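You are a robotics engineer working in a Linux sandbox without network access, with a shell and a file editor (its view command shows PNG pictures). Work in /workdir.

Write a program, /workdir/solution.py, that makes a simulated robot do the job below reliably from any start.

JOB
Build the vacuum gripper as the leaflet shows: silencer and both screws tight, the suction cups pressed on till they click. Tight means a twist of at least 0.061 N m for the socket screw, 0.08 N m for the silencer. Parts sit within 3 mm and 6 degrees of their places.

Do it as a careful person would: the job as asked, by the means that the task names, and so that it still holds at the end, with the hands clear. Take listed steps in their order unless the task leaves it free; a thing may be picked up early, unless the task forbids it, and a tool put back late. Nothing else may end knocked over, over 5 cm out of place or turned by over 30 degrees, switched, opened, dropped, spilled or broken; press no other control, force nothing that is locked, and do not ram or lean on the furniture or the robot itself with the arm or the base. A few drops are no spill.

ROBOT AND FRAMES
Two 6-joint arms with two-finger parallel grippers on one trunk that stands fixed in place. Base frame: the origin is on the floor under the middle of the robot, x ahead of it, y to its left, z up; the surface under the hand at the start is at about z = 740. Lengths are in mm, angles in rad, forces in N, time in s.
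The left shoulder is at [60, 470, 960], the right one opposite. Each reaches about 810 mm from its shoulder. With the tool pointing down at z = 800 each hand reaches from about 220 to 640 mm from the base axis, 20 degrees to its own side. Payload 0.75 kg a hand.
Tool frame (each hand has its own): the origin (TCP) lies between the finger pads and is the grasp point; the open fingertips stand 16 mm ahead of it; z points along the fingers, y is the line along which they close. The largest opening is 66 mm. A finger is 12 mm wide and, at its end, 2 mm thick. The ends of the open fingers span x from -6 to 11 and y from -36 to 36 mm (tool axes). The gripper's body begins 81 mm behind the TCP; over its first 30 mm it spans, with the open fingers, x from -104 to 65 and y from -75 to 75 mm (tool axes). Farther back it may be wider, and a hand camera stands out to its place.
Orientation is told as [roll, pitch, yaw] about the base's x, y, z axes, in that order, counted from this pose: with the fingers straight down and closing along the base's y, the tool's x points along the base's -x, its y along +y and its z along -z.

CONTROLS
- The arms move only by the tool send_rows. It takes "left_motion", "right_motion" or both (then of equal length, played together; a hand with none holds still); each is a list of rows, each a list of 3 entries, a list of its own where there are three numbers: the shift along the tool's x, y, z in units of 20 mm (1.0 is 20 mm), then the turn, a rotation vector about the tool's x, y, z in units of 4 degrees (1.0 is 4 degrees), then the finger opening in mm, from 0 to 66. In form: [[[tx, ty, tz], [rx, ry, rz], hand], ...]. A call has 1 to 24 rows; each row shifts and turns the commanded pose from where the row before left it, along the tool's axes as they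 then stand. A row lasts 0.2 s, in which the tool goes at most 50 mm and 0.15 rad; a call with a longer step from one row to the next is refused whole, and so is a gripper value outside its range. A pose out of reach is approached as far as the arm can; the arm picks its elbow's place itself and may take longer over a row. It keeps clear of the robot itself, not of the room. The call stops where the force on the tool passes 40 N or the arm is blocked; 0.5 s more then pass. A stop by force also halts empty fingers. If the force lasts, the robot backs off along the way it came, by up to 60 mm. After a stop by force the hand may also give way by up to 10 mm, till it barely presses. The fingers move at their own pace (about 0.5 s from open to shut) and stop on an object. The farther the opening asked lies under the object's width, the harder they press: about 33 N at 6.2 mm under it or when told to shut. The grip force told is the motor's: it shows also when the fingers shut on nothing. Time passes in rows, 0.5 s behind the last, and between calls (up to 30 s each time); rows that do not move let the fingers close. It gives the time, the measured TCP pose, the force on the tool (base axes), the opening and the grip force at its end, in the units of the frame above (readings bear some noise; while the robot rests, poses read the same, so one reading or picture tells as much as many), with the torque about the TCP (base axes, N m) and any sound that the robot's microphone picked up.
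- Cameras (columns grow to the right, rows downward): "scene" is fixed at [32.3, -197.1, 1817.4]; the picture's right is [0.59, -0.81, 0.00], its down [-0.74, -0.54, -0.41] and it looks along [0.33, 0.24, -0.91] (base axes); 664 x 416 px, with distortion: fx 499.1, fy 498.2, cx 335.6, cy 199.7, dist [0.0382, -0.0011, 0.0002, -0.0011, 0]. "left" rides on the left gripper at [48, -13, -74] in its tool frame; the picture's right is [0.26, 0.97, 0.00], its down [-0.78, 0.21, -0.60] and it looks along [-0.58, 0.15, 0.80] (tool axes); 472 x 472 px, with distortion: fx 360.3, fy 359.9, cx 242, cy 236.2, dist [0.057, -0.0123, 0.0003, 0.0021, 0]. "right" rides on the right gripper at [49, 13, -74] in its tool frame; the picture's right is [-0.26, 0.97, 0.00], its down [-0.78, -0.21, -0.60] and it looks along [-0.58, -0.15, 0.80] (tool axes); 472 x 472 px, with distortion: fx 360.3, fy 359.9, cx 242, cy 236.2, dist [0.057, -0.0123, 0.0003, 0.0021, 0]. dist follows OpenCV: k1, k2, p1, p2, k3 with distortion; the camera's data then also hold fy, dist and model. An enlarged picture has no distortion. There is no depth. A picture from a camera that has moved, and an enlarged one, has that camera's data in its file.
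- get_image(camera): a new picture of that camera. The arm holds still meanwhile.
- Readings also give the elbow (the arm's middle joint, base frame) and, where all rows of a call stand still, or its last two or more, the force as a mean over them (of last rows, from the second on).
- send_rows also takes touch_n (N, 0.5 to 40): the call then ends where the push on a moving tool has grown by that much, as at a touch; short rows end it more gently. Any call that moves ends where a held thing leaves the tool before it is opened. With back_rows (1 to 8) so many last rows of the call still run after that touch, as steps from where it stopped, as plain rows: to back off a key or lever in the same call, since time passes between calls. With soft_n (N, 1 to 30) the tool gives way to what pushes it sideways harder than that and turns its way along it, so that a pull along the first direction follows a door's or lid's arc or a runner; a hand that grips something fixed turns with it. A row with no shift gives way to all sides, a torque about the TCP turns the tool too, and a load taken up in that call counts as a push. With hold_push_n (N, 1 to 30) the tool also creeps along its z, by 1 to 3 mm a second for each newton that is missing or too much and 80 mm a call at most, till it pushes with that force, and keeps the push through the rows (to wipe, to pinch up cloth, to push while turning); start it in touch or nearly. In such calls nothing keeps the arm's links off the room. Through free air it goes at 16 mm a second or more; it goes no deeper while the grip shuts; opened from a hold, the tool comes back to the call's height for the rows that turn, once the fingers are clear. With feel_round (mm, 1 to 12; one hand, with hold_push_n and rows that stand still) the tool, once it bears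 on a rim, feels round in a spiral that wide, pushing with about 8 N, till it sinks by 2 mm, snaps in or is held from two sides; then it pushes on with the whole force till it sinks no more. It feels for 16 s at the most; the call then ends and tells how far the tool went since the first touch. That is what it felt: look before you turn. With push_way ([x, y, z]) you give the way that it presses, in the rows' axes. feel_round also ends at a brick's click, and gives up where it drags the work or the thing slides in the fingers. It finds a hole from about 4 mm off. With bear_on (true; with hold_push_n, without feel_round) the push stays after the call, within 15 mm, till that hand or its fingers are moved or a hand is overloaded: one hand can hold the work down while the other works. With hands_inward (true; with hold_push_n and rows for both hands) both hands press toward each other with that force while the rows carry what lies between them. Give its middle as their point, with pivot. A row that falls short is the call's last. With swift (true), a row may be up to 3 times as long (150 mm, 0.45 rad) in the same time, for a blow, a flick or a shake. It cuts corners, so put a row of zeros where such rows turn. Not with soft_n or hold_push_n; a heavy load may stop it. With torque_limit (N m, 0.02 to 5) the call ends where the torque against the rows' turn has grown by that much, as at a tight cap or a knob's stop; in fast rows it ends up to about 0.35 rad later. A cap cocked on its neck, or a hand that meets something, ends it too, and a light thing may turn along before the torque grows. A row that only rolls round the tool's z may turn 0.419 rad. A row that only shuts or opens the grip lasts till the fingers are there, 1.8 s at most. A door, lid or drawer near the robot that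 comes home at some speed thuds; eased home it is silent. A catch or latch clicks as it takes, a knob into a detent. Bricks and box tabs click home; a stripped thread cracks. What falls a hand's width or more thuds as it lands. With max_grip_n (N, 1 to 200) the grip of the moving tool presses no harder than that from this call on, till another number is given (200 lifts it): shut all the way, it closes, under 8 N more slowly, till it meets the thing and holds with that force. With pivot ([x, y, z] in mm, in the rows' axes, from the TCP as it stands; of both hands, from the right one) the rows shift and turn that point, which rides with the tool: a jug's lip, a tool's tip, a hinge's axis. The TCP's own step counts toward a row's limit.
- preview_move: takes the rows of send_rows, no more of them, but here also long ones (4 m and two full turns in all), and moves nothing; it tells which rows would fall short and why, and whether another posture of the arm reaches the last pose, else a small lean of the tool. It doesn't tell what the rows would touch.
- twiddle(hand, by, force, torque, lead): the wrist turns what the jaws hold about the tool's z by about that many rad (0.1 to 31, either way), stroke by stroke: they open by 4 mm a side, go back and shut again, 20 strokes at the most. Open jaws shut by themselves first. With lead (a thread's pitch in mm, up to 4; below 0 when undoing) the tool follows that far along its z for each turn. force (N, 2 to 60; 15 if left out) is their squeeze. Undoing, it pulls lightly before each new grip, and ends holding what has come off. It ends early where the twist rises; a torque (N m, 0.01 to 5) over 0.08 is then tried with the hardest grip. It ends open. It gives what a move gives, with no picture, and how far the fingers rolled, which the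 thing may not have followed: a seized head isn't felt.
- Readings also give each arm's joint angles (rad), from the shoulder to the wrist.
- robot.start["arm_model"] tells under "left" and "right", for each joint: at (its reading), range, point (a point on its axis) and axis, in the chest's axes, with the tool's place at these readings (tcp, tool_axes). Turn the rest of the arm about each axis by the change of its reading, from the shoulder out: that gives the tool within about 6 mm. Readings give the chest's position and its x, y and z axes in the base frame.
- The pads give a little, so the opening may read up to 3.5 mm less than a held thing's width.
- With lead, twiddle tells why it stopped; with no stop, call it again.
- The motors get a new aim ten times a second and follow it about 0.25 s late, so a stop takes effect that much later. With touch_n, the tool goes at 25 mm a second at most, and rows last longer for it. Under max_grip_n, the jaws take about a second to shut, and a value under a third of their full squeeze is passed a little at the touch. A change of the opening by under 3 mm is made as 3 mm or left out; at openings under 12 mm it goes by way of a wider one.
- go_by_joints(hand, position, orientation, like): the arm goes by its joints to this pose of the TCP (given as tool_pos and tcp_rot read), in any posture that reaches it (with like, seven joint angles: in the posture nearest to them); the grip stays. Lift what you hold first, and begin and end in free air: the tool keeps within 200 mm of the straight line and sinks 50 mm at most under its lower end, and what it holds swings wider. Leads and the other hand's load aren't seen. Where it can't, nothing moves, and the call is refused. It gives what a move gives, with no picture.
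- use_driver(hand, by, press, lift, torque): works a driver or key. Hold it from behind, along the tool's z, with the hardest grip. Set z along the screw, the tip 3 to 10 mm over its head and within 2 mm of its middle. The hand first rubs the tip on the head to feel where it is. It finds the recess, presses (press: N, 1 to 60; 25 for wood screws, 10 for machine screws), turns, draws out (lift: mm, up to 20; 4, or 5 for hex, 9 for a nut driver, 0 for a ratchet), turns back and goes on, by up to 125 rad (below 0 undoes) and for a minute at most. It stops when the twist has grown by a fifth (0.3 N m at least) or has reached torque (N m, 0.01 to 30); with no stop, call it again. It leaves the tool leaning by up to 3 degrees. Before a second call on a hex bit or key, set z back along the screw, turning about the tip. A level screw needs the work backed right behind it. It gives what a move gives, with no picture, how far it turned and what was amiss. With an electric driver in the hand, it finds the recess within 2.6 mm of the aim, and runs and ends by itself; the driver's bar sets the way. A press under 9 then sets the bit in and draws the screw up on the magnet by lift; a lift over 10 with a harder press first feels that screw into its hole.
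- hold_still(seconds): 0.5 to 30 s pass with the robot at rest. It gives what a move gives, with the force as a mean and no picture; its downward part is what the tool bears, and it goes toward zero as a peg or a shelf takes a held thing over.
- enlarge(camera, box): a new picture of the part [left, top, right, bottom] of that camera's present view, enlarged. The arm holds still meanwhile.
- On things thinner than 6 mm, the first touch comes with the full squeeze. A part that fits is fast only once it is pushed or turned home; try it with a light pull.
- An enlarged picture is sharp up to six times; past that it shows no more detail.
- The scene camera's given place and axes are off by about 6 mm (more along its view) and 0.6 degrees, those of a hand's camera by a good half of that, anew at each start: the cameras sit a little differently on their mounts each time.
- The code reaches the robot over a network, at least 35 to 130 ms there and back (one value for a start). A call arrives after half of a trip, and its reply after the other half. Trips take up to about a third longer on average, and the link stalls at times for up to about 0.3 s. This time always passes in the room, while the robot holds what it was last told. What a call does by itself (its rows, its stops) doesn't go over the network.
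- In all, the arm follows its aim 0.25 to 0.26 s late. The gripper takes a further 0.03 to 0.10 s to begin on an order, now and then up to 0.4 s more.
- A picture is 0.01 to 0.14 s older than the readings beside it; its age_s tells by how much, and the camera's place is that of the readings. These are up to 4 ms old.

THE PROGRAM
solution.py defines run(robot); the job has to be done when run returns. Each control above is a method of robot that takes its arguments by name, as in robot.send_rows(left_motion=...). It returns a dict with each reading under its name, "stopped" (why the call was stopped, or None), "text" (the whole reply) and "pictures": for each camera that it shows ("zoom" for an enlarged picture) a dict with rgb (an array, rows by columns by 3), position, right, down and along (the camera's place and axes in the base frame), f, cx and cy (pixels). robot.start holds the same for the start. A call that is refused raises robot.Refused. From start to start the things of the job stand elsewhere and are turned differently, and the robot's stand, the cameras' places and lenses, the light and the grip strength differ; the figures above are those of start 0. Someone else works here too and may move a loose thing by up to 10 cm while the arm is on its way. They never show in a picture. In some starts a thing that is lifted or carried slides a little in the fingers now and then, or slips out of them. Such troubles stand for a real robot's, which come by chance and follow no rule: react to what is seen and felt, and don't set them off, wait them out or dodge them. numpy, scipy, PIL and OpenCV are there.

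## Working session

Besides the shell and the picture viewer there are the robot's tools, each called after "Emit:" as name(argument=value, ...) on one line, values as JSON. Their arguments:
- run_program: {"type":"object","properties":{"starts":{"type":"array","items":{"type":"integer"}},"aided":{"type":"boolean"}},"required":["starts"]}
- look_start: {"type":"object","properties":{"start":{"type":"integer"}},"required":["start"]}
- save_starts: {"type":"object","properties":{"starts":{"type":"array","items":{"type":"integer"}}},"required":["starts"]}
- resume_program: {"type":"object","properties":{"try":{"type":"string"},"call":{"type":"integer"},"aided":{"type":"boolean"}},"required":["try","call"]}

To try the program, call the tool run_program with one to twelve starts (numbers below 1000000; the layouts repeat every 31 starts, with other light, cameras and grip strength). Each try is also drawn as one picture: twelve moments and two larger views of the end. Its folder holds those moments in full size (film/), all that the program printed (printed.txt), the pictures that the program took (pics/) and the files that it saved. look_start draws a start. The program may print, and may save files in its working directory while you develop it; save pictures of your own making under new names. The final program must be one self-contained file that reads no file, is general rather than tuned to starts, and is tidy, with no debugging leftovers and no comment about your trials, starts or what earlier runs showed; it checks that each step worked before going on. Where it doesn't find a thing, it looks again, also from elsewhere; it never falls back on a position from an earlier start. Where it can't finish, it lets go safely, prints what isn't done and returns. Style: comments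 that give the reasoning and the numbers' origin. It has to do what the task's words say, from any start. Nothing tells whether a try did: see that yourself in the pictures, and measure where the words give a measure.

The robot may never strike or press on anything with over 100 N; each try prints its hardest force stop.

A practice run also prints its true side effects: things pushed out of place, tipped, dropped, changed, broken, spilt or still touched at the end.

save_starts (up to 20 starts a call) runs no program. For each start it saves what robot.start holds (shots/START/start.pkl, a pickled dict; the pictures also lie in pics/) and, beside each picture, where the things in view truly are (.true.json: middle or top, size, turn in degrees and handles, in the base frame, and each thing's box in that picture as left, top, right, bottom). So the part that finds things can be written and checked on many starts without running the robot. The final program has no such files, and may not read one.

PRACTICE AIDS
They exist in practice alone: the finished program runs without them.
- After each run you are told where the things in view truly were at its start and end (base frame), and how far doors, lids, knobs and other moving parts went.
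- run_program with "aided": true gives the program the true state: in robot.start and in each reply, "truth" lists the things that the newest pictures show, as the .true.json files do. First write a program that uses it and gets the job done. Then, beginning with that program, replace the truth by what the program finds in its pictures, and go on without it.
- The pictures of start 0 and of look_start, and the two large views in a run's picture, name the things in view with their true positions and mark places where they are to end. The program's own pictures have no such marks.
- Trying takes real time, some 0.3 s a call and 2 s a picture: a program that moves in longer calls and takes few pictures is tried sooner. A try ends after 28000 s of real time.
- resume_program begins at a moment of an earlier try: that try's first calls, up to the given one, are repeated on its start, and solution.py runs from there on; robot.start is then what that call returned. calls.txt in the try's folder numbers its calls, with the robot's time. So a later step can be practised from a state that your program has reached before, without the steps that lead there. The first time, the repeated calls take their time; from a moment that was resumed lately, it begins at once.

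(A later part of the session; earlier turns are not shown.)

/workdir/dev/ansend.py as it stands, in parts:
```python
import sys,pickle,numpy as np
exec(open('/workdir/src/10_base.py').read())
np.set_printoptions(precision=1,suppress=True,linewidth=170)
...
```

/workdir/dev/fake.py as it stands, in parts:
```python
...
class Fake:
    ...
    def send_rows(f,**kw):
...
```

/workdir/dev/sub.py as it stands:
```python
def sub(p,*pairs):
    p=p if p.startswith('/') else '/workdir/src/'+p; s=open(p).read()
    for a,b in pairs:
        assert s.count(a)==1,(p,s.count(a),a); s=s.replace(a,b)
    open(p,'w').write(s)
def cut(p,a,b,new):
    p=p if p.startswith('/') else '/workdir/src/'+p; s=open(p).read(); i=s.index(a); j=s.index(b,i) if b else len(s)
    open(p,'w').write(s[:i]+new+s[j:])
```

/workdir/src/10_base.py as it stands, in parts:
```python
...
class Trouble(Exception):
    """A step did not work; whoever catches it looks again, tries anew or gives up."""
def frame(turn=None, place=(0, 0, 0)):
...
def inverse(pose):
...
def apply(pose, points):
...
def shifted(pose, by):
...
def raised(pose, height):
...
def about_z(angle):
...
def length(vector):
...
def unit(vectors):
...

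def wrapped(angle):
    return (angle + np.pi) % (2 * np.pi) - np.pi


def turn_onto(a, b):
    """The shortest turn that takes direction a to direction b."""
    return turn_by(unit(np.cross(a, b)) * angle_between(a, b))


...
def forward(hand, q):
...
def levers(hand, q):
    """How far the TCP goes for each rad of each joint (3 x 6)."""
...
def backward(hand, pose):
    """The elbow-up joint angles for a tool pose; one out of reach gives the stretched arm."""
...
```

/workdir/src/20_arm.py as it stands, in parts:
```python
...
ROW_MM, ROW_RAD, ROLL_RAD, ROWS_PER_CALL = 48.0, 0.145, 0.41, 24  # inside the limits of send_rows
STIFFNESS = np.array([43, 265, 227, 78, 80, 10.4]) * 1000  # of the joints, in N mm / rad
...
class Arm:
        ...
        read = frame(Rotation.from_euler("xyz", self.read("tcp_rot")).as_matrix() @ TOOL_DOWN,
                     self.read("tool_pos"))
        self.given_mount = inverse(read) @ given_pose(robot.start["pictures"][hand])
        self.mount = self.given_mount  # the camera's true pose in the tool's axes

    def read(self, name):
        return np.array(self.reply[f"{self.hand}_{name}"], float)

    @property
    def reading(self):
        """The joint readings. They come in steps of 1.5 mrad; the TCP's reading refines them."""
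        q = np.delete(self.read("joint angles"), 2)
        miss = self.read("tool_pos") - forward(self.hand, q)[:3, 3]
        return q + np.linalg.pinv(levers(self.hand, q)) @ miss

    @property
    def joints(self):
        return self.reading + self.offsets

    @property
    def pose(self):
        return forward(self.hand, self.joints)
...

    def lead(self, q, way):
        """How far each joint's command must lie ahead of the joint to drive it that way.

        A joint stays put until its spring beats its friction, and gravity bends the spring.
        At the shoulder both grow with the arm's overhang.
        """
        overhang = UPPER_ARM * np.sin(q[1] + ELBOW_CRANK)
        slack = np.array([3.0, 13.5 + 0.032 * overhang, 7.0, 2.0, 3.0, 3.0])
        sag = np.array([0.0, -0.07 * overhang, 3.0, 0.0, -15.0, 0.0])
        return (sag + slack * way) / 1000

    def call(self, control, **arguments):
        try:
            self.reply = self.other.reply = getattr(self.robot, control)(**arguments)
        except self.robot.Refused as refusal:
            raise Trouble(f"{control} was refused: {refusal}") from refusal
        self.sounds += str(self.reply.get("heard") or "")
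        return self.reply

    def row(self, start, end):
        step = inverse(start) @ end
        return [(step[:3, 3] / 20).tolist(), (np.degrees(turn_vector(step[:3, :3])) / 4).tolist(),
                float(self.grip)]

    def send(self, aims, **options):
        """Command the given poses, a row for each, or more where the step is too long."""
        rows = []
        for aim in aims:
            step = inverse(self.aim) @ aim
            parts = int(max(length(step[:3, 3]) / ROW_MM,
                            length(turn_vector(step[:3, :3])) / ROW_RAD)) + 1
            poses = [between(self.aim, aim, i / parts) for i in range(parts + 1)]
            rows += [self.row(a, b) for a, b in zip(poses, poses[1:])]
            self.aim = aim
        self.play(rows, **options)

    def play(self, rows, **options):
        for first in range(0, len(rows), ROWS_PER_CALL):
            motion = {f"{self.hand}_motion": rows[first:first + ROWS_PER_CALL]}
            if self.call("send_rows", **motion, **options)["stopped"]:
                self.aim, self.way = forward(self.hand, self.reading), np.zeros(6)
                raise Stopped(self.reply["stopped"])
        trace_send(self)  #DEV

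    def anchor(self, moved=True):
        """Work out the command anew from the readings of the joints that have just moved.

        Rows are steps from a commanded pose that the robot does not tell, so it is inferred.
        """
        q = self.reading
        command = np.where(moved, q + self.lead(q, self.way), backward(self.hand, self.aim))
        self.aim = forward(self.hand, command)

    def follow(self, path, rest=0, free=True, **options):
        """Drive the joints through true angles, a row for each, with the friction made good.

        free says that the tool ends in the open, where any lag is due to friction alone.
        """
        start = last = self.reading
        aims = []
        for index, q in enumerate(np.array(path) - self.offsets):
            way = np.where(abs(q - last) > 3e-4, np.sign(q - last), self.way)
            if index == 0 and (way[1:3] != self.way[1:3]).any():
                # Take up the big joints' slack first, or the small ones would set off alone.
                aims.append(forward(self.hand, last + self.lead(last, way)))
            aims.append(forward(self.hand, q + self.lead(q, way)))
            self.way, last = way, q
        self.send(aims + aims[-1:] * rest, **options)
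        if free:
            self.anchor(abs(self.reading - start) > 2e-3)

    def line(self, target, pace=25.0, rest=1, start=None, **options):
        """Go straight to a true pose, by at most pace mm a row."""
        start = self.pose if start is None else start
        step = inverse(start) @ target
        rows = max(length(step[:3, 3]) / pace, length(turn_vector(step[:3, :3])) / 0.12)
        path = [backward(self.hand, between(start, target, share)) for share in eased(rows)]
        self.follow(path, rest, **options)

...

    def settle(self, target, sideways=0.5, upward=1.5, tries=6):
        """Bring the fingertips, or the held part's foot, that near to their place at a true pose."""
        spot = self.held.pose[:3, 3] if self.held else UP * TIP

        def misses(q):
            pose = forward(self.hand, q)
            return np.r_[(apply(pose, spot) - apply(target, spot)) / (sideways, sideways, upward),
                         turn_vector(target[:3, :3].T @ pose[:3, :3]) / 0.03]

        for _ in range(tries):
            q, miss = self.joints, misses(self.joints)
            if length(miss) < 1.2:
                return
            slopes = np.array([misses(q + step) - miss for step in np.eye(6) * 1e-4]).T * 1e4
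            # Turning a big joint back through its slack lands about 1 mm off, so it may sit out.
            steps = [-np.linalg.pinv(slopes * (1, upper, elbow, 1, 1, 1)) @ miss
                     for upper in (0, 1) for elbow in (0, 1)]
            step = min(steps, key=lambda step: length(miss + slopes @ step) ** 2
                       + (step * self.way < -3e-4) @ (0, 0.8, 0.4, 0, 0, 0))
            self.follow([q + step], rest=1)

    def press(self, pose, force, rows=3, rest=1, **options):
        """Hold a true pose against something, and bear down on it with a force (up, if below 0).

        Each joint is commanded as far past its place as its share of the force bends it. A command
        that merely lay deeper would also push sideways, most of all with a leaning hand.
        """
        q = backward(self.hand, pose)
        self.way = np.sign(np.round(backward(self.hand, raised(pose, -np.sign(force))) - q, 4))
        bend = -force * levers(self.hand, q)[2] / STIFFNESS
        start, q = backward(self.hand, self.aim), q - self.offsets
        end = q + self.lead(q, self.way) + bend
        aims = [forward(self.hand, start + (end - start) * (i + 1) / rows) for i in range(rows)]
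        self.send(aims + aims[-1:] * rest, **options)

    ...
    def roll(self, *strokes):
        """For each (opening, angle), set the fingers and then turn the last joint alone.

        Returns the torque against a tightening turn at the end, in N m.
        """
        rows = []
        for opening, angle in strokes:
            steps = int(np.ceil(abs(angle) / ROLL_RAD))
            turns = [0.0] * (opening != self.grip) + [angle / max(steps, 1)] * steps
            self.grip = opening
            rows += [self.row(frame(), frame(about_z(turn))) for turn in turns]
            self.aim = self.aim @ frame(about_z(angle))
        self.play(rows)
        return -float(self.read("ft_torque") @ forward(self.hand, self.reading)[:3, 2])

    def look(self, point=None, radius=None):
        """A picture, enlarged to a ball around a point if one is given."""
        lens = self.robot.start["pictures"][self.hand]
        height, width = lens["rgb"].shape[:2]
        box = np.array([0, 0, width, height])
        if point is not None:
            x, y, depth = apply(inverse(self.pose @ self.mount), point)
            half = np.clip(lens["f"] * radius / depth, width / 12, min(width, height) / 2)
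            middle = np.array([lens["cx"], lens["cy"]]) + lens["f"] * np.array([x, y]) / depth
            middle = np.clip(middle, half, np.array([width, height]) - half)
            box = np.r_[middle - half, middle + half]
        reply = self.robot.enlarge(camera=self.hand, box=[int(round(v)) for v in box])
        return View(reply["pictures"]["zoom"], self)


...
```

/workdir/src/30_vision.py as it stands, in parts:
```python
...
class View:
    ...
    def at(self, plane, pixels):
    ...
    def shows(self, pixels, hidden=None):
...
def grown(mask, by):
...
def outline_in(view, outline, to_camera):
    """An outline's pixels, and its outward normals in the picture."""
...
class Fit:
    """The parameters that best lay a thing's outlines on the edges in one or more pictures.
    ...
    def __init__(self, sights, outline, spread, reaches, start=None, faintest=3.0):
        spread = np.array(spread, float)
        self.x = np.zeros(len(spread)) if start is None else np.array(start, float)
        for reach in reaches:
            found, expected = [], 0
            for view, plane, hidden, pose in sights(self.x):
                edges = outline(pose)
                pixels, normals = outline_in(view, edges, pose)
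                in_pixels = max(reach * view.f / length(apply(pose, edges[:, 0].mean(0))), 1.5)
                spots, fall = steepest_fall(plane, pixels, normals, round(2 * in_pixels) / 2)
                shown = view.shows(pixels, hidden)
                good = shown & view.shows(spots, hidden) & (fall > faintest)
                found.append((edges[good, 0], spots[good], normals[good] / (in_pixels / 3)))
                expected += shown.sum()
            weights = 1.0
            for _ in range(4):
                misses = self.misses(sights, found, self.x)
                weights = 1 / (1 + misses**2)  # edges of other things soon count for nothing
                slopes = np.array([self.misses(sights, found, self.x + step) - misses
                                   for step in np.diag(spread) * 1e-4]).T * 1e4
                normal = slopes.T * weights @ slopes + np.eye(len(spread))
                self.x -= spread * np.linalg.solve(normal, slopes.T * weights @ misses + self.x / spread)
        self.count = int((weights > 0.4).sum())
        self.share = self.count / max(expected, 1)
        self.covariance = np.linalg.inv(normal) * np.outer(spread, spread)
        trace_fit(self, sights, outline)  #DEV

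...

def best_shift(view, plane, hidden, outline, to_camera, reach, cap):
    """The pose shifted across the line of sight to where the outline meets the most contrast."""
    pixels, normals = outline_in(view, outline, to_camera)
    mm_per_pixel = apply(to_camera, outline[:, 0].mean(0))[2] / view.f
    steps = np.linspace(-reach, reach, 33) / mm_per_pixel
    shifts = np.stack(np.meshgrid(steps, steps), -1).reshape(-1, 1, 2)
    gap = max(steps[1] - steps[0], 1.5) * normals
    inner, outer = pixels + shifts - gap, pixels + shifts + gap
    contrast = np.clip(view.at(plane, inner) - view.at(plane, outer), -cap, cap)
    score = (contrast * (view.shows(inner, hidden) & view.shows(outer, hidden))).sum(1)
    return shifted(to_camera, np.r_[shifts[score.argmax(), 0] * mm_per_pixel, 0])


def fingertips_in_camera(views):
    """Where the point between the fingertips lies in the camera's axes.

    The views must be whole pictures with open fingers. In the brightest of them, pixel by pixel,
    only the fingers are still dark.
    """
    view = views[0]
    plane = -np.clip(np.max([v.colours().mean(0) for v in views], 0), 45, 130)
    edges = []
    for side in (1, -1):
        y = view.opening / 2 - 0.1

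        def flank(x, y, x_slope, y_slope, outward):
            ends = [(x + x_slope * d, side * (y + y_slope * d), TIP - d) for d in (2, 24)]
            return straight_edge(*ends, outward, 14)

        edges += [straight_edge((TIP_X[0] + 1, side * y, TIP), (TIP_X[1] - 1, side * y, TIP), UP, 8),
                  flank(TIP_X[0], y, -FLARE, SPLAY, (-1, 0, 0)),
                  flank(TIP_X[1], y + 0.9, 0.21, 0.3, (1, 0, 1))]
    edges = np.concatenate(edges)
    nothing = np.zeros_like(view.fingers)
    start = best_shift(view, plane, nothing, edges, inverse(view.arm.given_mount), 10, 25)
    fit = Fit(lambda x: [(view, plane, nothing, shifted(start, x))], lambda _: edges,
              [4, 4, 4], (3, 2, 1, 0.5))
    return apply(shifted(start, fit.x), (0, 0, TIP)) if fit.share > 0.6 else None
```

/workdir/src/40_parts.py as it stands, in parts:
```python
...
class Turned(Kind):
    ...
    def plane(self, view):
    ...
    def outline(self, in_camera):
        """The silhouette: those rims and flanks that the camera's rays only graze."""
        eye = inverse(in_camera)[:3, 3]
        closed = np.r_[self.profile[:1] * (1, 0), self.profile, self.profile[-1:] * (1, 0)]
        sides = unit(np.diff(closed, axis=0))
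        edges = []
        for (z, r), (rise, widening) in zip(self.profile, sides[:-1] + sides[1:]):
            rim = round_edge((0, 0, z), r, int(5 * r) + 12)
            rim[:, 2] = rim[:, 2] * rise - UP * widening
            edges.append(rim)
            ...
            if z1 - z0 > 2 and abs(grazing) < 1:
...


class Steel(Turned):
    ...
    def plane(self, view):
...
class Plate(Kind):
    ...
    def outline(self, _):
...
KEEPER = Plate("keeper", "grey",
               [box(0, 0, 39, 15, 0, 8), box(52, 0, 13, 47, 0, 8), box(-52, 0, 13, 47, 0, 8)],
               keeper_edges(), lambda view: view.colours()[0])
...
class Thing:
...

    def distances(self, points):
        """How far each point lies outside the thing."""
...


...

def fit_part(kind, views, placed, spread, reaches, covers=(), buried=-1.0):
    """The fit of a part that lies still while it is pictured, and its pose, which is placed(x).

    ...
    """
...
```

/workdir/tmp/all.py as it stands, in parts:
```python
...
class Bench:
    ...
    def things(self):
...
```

```bash
cd /workdir
python3 - <<'E'
exec(open('/workdir/dev/sub.py').read())
cut('10_base.py','def wrapped(angle):','def turn_onto','')
sub('20_arm.py',
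('slack = np.array([3.0, 13.5 + 0.032 * overhang, 7.0, 2.0, 3.0, 3.0])','slack = np.array([2.4, 13.5 + 0.032 * overhang, 6.0, 2.0, 3.0, 2.5])'),
('''    def anchor(self, moved=True):
        """Work out the command anew from the readings of the joints that have just moved.

        Rows are steps from a commanded pose that the robot does not tell, so it is inferred.
        """
        q = self.reading
        command = np.where(moved, q + self.lead(q, self.way), backward(self.hand, self.aim))
        self.aim = forward(self.hand, command)

    def follow(self, path, rest=0, free=True, **options):
        """Drive the joints through true angles, a row for each, with the friction made good.

        free says that the tool ends in the open, where any lag is due to friction alone.
        """
''','''    def anchor(self, moved):
        """Infer the commanded pose, from which rows count, but which the robot does not tell.

        In the open, a joint that has just moved trails its command by the lead, and none by more.
        """
        q = self.reading
        ahead = np.clip(backward(self.hand, self.aim) - q, self.lead(q, -1), self.lead(q, 1))
        self.aim = forward(self.hand, q + np.where(moved, self.lead(q, self.way), ahead))

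    def bend(self, q, force):
        """How far past its place each joint is commanded so that the tool bears down with a force.

        A command that merely lay deeper would also push sideways, most of all with a leaning hand.
        """
        return -force * levers(self.hand, q + self.offsets)[2] / STIFFNESS

    def follow(self, path, rest=0, force=0.0):
        """Drive the joints through true angles, a row for each, with the friction made good."""
'''),
('''                aims.append(forward(self.hand, last + self.lead(last, way)))
            aims.append(forward(self.hand, q + self.lead(q, way)))
            self.way, last = way, q
        self.send(aims + aims[-1:] * rest, **options)
        if free:
''','''                aims.append(last + self.lead(last, way) + self.bend(last, force))
            aims.append(q + self.lead(q, way) + self.bend(q, force))
            self.way, last = way, q
        self.send([forward(self.hand, aim) for aim in aims + aims[-1:] * rest])
        if not force:
'''),
('''    def line(self, target, pace=25.0, rest=1, start=None, **options):
        """Go straight to a true pose, by at most pace mm a row."""
        start = self.pose if start is None else start
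''','''    def line(self, target, pace=14.0):
        """Go straight to a true pose, by at most pace mm a row."""
        start = self.pose
'''),
('self.follow(path, rest, **options)','self.follow(path, rest=1)'),
('def settle(self, target, sideways=0.5, upward=1.5, tries=6):','def settle(self, target, sideways, upward):'),
('''        for _ in range(tries):
            q, miss = self.joints, misses(self.joints)
            if length(miss) < 1.2:
''','''        # Each move lands nearly 1 mm off by chance, so with every try a little less will do.
        for allowed in np.linspace(1.2, 3.0, 10):
            q, miss = self.joints, misses(self.joints)
            if length(miss) < allowed:
'''),
('self.follow([q + step], rest=1)','self.follow([q + 0.85 * step], rest=1)'),
('def send(self, aims, **options):','def send(self, aims):'),
('''        self.play(rows, **options)

    def play(self, rows, **options):''','''        self.play(rows)

    def play(self, rows):'''),
('''            if self.call("send_rows", **motion, **options)["stopped"]:
''','''            try:
                self.reply = self.other.reply = self.robot.send_rows(**motion)
            except self.robot.Refused as refusal:
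                raise Trouble(f"a move was refused: {refusal}") from refusal
            self.sounds += str(self.reply.get("heard") or "")
            if self.reply["stopped"]:
'''))
cut('20_arm.py','    def call(self, control','    def row(self','')
cut('20_arm.py','    def press(self, pose','    def look(self','''    def press(self, pose, force, rows=3):
        """Go to a true pose, and bear down with a force on whatever is there."""
        q = backward(self.hand, pose)
        self.way = np.sign(np.round(backward(self.hand, raised(pose, -np.sign(force))) - q, 4))
        start, q = backward(self.hand, self.aim), q - self.offsets
        end = q + self.lead(q, self.way) + self.bend(q, force)
        self.send([forward(self.hand, aim) for aim in np.linspace(start, end, rows + 1)[1:]])

    def relax(self):
        """Take the strain off the joints, which would otherwise creep on."""
        self.press(self.pose, 0, rows=2)

    def set_grip(self, opening):
        self.grip = opening
        self.send([self.aim])

    def roll(self, angle):
        """Turn the last joint alone, which may go faster than the others."""
        steps = int(abs(angle) / ROLL_RAD) + 1
        self.aim = self.aim @ frame(about_z(angle))
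        self.play([self.row(frame(), frame(about_z(angle / steps)))] * steps)

''')
sub('20_arm.py',('''    def lead(self, q, way):''','''    @property
    def twist(self):
        """The torque in N m against a clockwise roll. It is the last joint's, with little friction."""
        return -float(self.read("ft_torque") @ forward(self.hand, self.reading)[:3, 2])

    def lead(self, q, way):'''))

cut('30_vision.py','def best_shift(','def fingertips_in_camera','''def best_shift(view, plane, hidden, outline, to_camera, reach, axes=((1, 0, 0), (0, 1, 0))):
    """Shift a pose along two axes to where the outline meets the most contrast: that, and the pose."""
    pixels, normals = outline_in(view, outline, to_camera)
    points = apply(to_camera, outline[:, 0])
    steps = np.linspace(-reach, reach, 25)
    shifts = np.stack(np.meshgrid(steps, steps), -1).reshape(-1, 2) @ np.array(axes)
    pixels = view.pixels(points + shifts[:, None])
    gap = max((steps[1] - steps[0]) * view.f / points[:, 2].mean(), 1.5) * normals
    inner, outer = pixels - gap, pixels + gap
    # No single edge may count for much, however strong it is.
    contrast = np.clip(view.at(plane, inner) - view.at(plane, outer), -22, 22)
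    score = (contrast * (view.shows(inner, hidden) & view.shows(outer, hidden))).sum(1)
    return score.max(), shifted(to_camera, shifts[score.argmax()])


'''.replace('    pixels, normals = outline_in','    _, normals = outline_in'))
sub('30_vision.py',('start = best_shift(view, plane, nothing, edges, inverse(view.arm.given_mount), 10, 25)','_, start = best_shift(view, plane, nothing, edges, inverse(view.arm.given_mount), 10)'))

sub('40_parts.py',('        eye = inverse(in_camera)[:3, 3]\n','        eye = np.linalg.inv(in_camera)[:3, 3]\n'),
('''    def distances(self, points):''','''    def outline(self, in_camera, covers):
        """The edges that a camera sees past some other things."""
        edges = self.kind.outline(in_camera)
        points, eye = apply(self.pose, edges[:, 0]), apply(self.pose, inverse(in_camera)[:3, 3])
        steps = np.arange(1, 130, 3.0)
        rays = points[:, None] + unit(eye - points)[:, None] * steps[:, None]
        doubt = np.minimum(0.15 * steps - 0.5, 2)  # what only touches the thing hides nothing
        seen = np.ones(len(edges), bool)
        for cover in covers:
            if cover is not self and cover.distances(rays[::5, ::5]).min() < 25:
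                seen &= (cover.distances(rays) > doubt).all(1)
        return edges[seen]

    def distances(self, points):'''))
cut('40_parts.py','def fit_part(',None,'''def fit_part(kind, views, placed, spread, reaches, covers=()):
    """The fit of a part that lies still while it is pictured, and its pose, which is placed(x).

    covers are things that may stand in front of it.
    """
    part = Thing(kind, placed(np.zeros(len(spread))))
    seen = [(view, kind.plane(view), grown(view.fingers, 3), inverse(view.camera)) for view in views]

    def sights(x):
        pose = placed(x)
        return [(view, plane, hidden, to_camera @ pose) for view, plane, hidden, to_camera in seen]

    fit = Fit(sights, lambda pose: part.outline(pose, covers), spread, reaches)
    return fit, placed(fit.x)


def fit_resting(part, views, reaches, spread=(5, 5, 0.1), covers=()):
    """Correct the place and yaw of a part that rests on something level, and return the fit."""
    start, middle = shifted(part.pose, -part.middle), part.middle
    has_yaw = part.kind is KEEPER or abs(part.pose[2, 2]) < 0.9
    fit, part.pose = fit_part(part.kind, views, lambda x: frame(about_z(x[3]), middle + x[:3]) @ start,
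                              (*spread, 0.2 if has_yaw else 1e-6), reaches, covers)
    return fit


''')
E
cat tmp/t1.py; cat dev/layouts.py dev/tplan.py
```

```text
exec(open('/workdir/dev/off.py').read())
for run,ck,kind in (('21',273,STEM),('27',291,STEM),('11',931,CUP),('5',2248,CUP)):
    job=loadck('027_start%s/ck_j_%d.pkl'%(run,ck)); b=job.bench; print('==',run)
    for p in b.loose(kind)+job.free_seats(kind):
        s=Station(job.arms,p,[t for t in b.things if length(t.middle-p.middle)>5])
        near=sorted(((round(float(t.distances(p.middle))),t.kind.name) for t in b.things if t is not p))[:3]
        print(p.middle.round(),'axis',p.pose[:3,2],near)
        print('   ',' '.join('%s%d:%.0f'%(a.hand[0],np.degrees(np.arctan2(g.tool[0,2],-g.tool[2,2])).round(),c) for (a,g),c in zip(s.holds,s.costs) if np.isfinite(c) and g.cost<4))
import json,glob,numpy as np
def layout(s):
    L=[]
    for f in glob.glob('/workdir/shots/%d/pics/*.true.json'%s):
        j=json.load(open(f)); j=j if isinstance(j,list) else next(v for v in j.values() if isinstance(v,list))
        for t in j:
            if not any(u['name']==t['name'] and u['centre']==t['centre'] for u in L): L.append(t)
    return L
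if __name__=='__main__':
  for s in range(31):
    L=layout(s); g=lambda n:[t for t in L if t['name']==n]
    b=None
    for n,o in (('silencer block',(120,100)),('peg board',(80,260)),('stem board',(80,-270))):
        if g(n) and b is None: b=np.array(g(n)[0]['centre'][:2])+o
    r=lambda p:'%3d/%3d'%(np.hypot(p[0]-60,p[1]-470),np.hypot(p[0]-60,p[1]+470))
    sb=g('screw block'); sc=''
    if sb:
        c=np.array(sb[0]['centre'][:2]);y=np.radians(sb[0]['yaw']);d=np.array([np.cos(y),np.sin(y)]); sc='y%4d '%sb[0]['yaw']+r(c-45*d)+' '+r(c-12*d)
    print('%2d'%s,b.astype(int),'port',r(b+(0,-112)),'holes',r(b+(0,24)),r(b-(0,24)),'| screws',sc,'| sil',*[r(t['centre']) for t in g('silencer')])
exec(open('/workdir/dev/off.py').read())
K={k.name:k for k in list(globals().values())+BOARDS if isinstance(k,Kind)}
SEATS={SILENCER:[PORT-3.5*UP],STEM:STEM_HOLES-16*UP,KEEPER:[3*UP],SCREW:SCREW_HOLES-20*UP,CUP:STEM_HOLES+28*UP}
for s in sys.argv[1:]:
    body,oth,mat,border=pickle.load(open('/workdir/tmp/bench_%s.pkl'%s,'rb')); b=Bench(body); b.others=[Thing(K[n],p) for n,p in oth]; b.mat=mat
    arms=loadck('*_start%s/ck_cal*'%s).arms if 0 else loadck('023_start%s/ck_cal*'%s).arms
    t0=time.time(); print('==',s)
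    for k in PARTS:
        seats=[Thing(k,body@frame(None,p)) for p in SEATS[k]]
        for _ in range(9):
            if not seats: break
            DEV['t']=time.time()-t0
            try: m=next_move(arms,b,seats)
            except Trouble as e: print(e); break
            b.others.remove(m.part)
            if m.goal in seats: seats.remove(m.goal); b.fitted.append(m.goal)
            else: b.others.append(m.goal)
```

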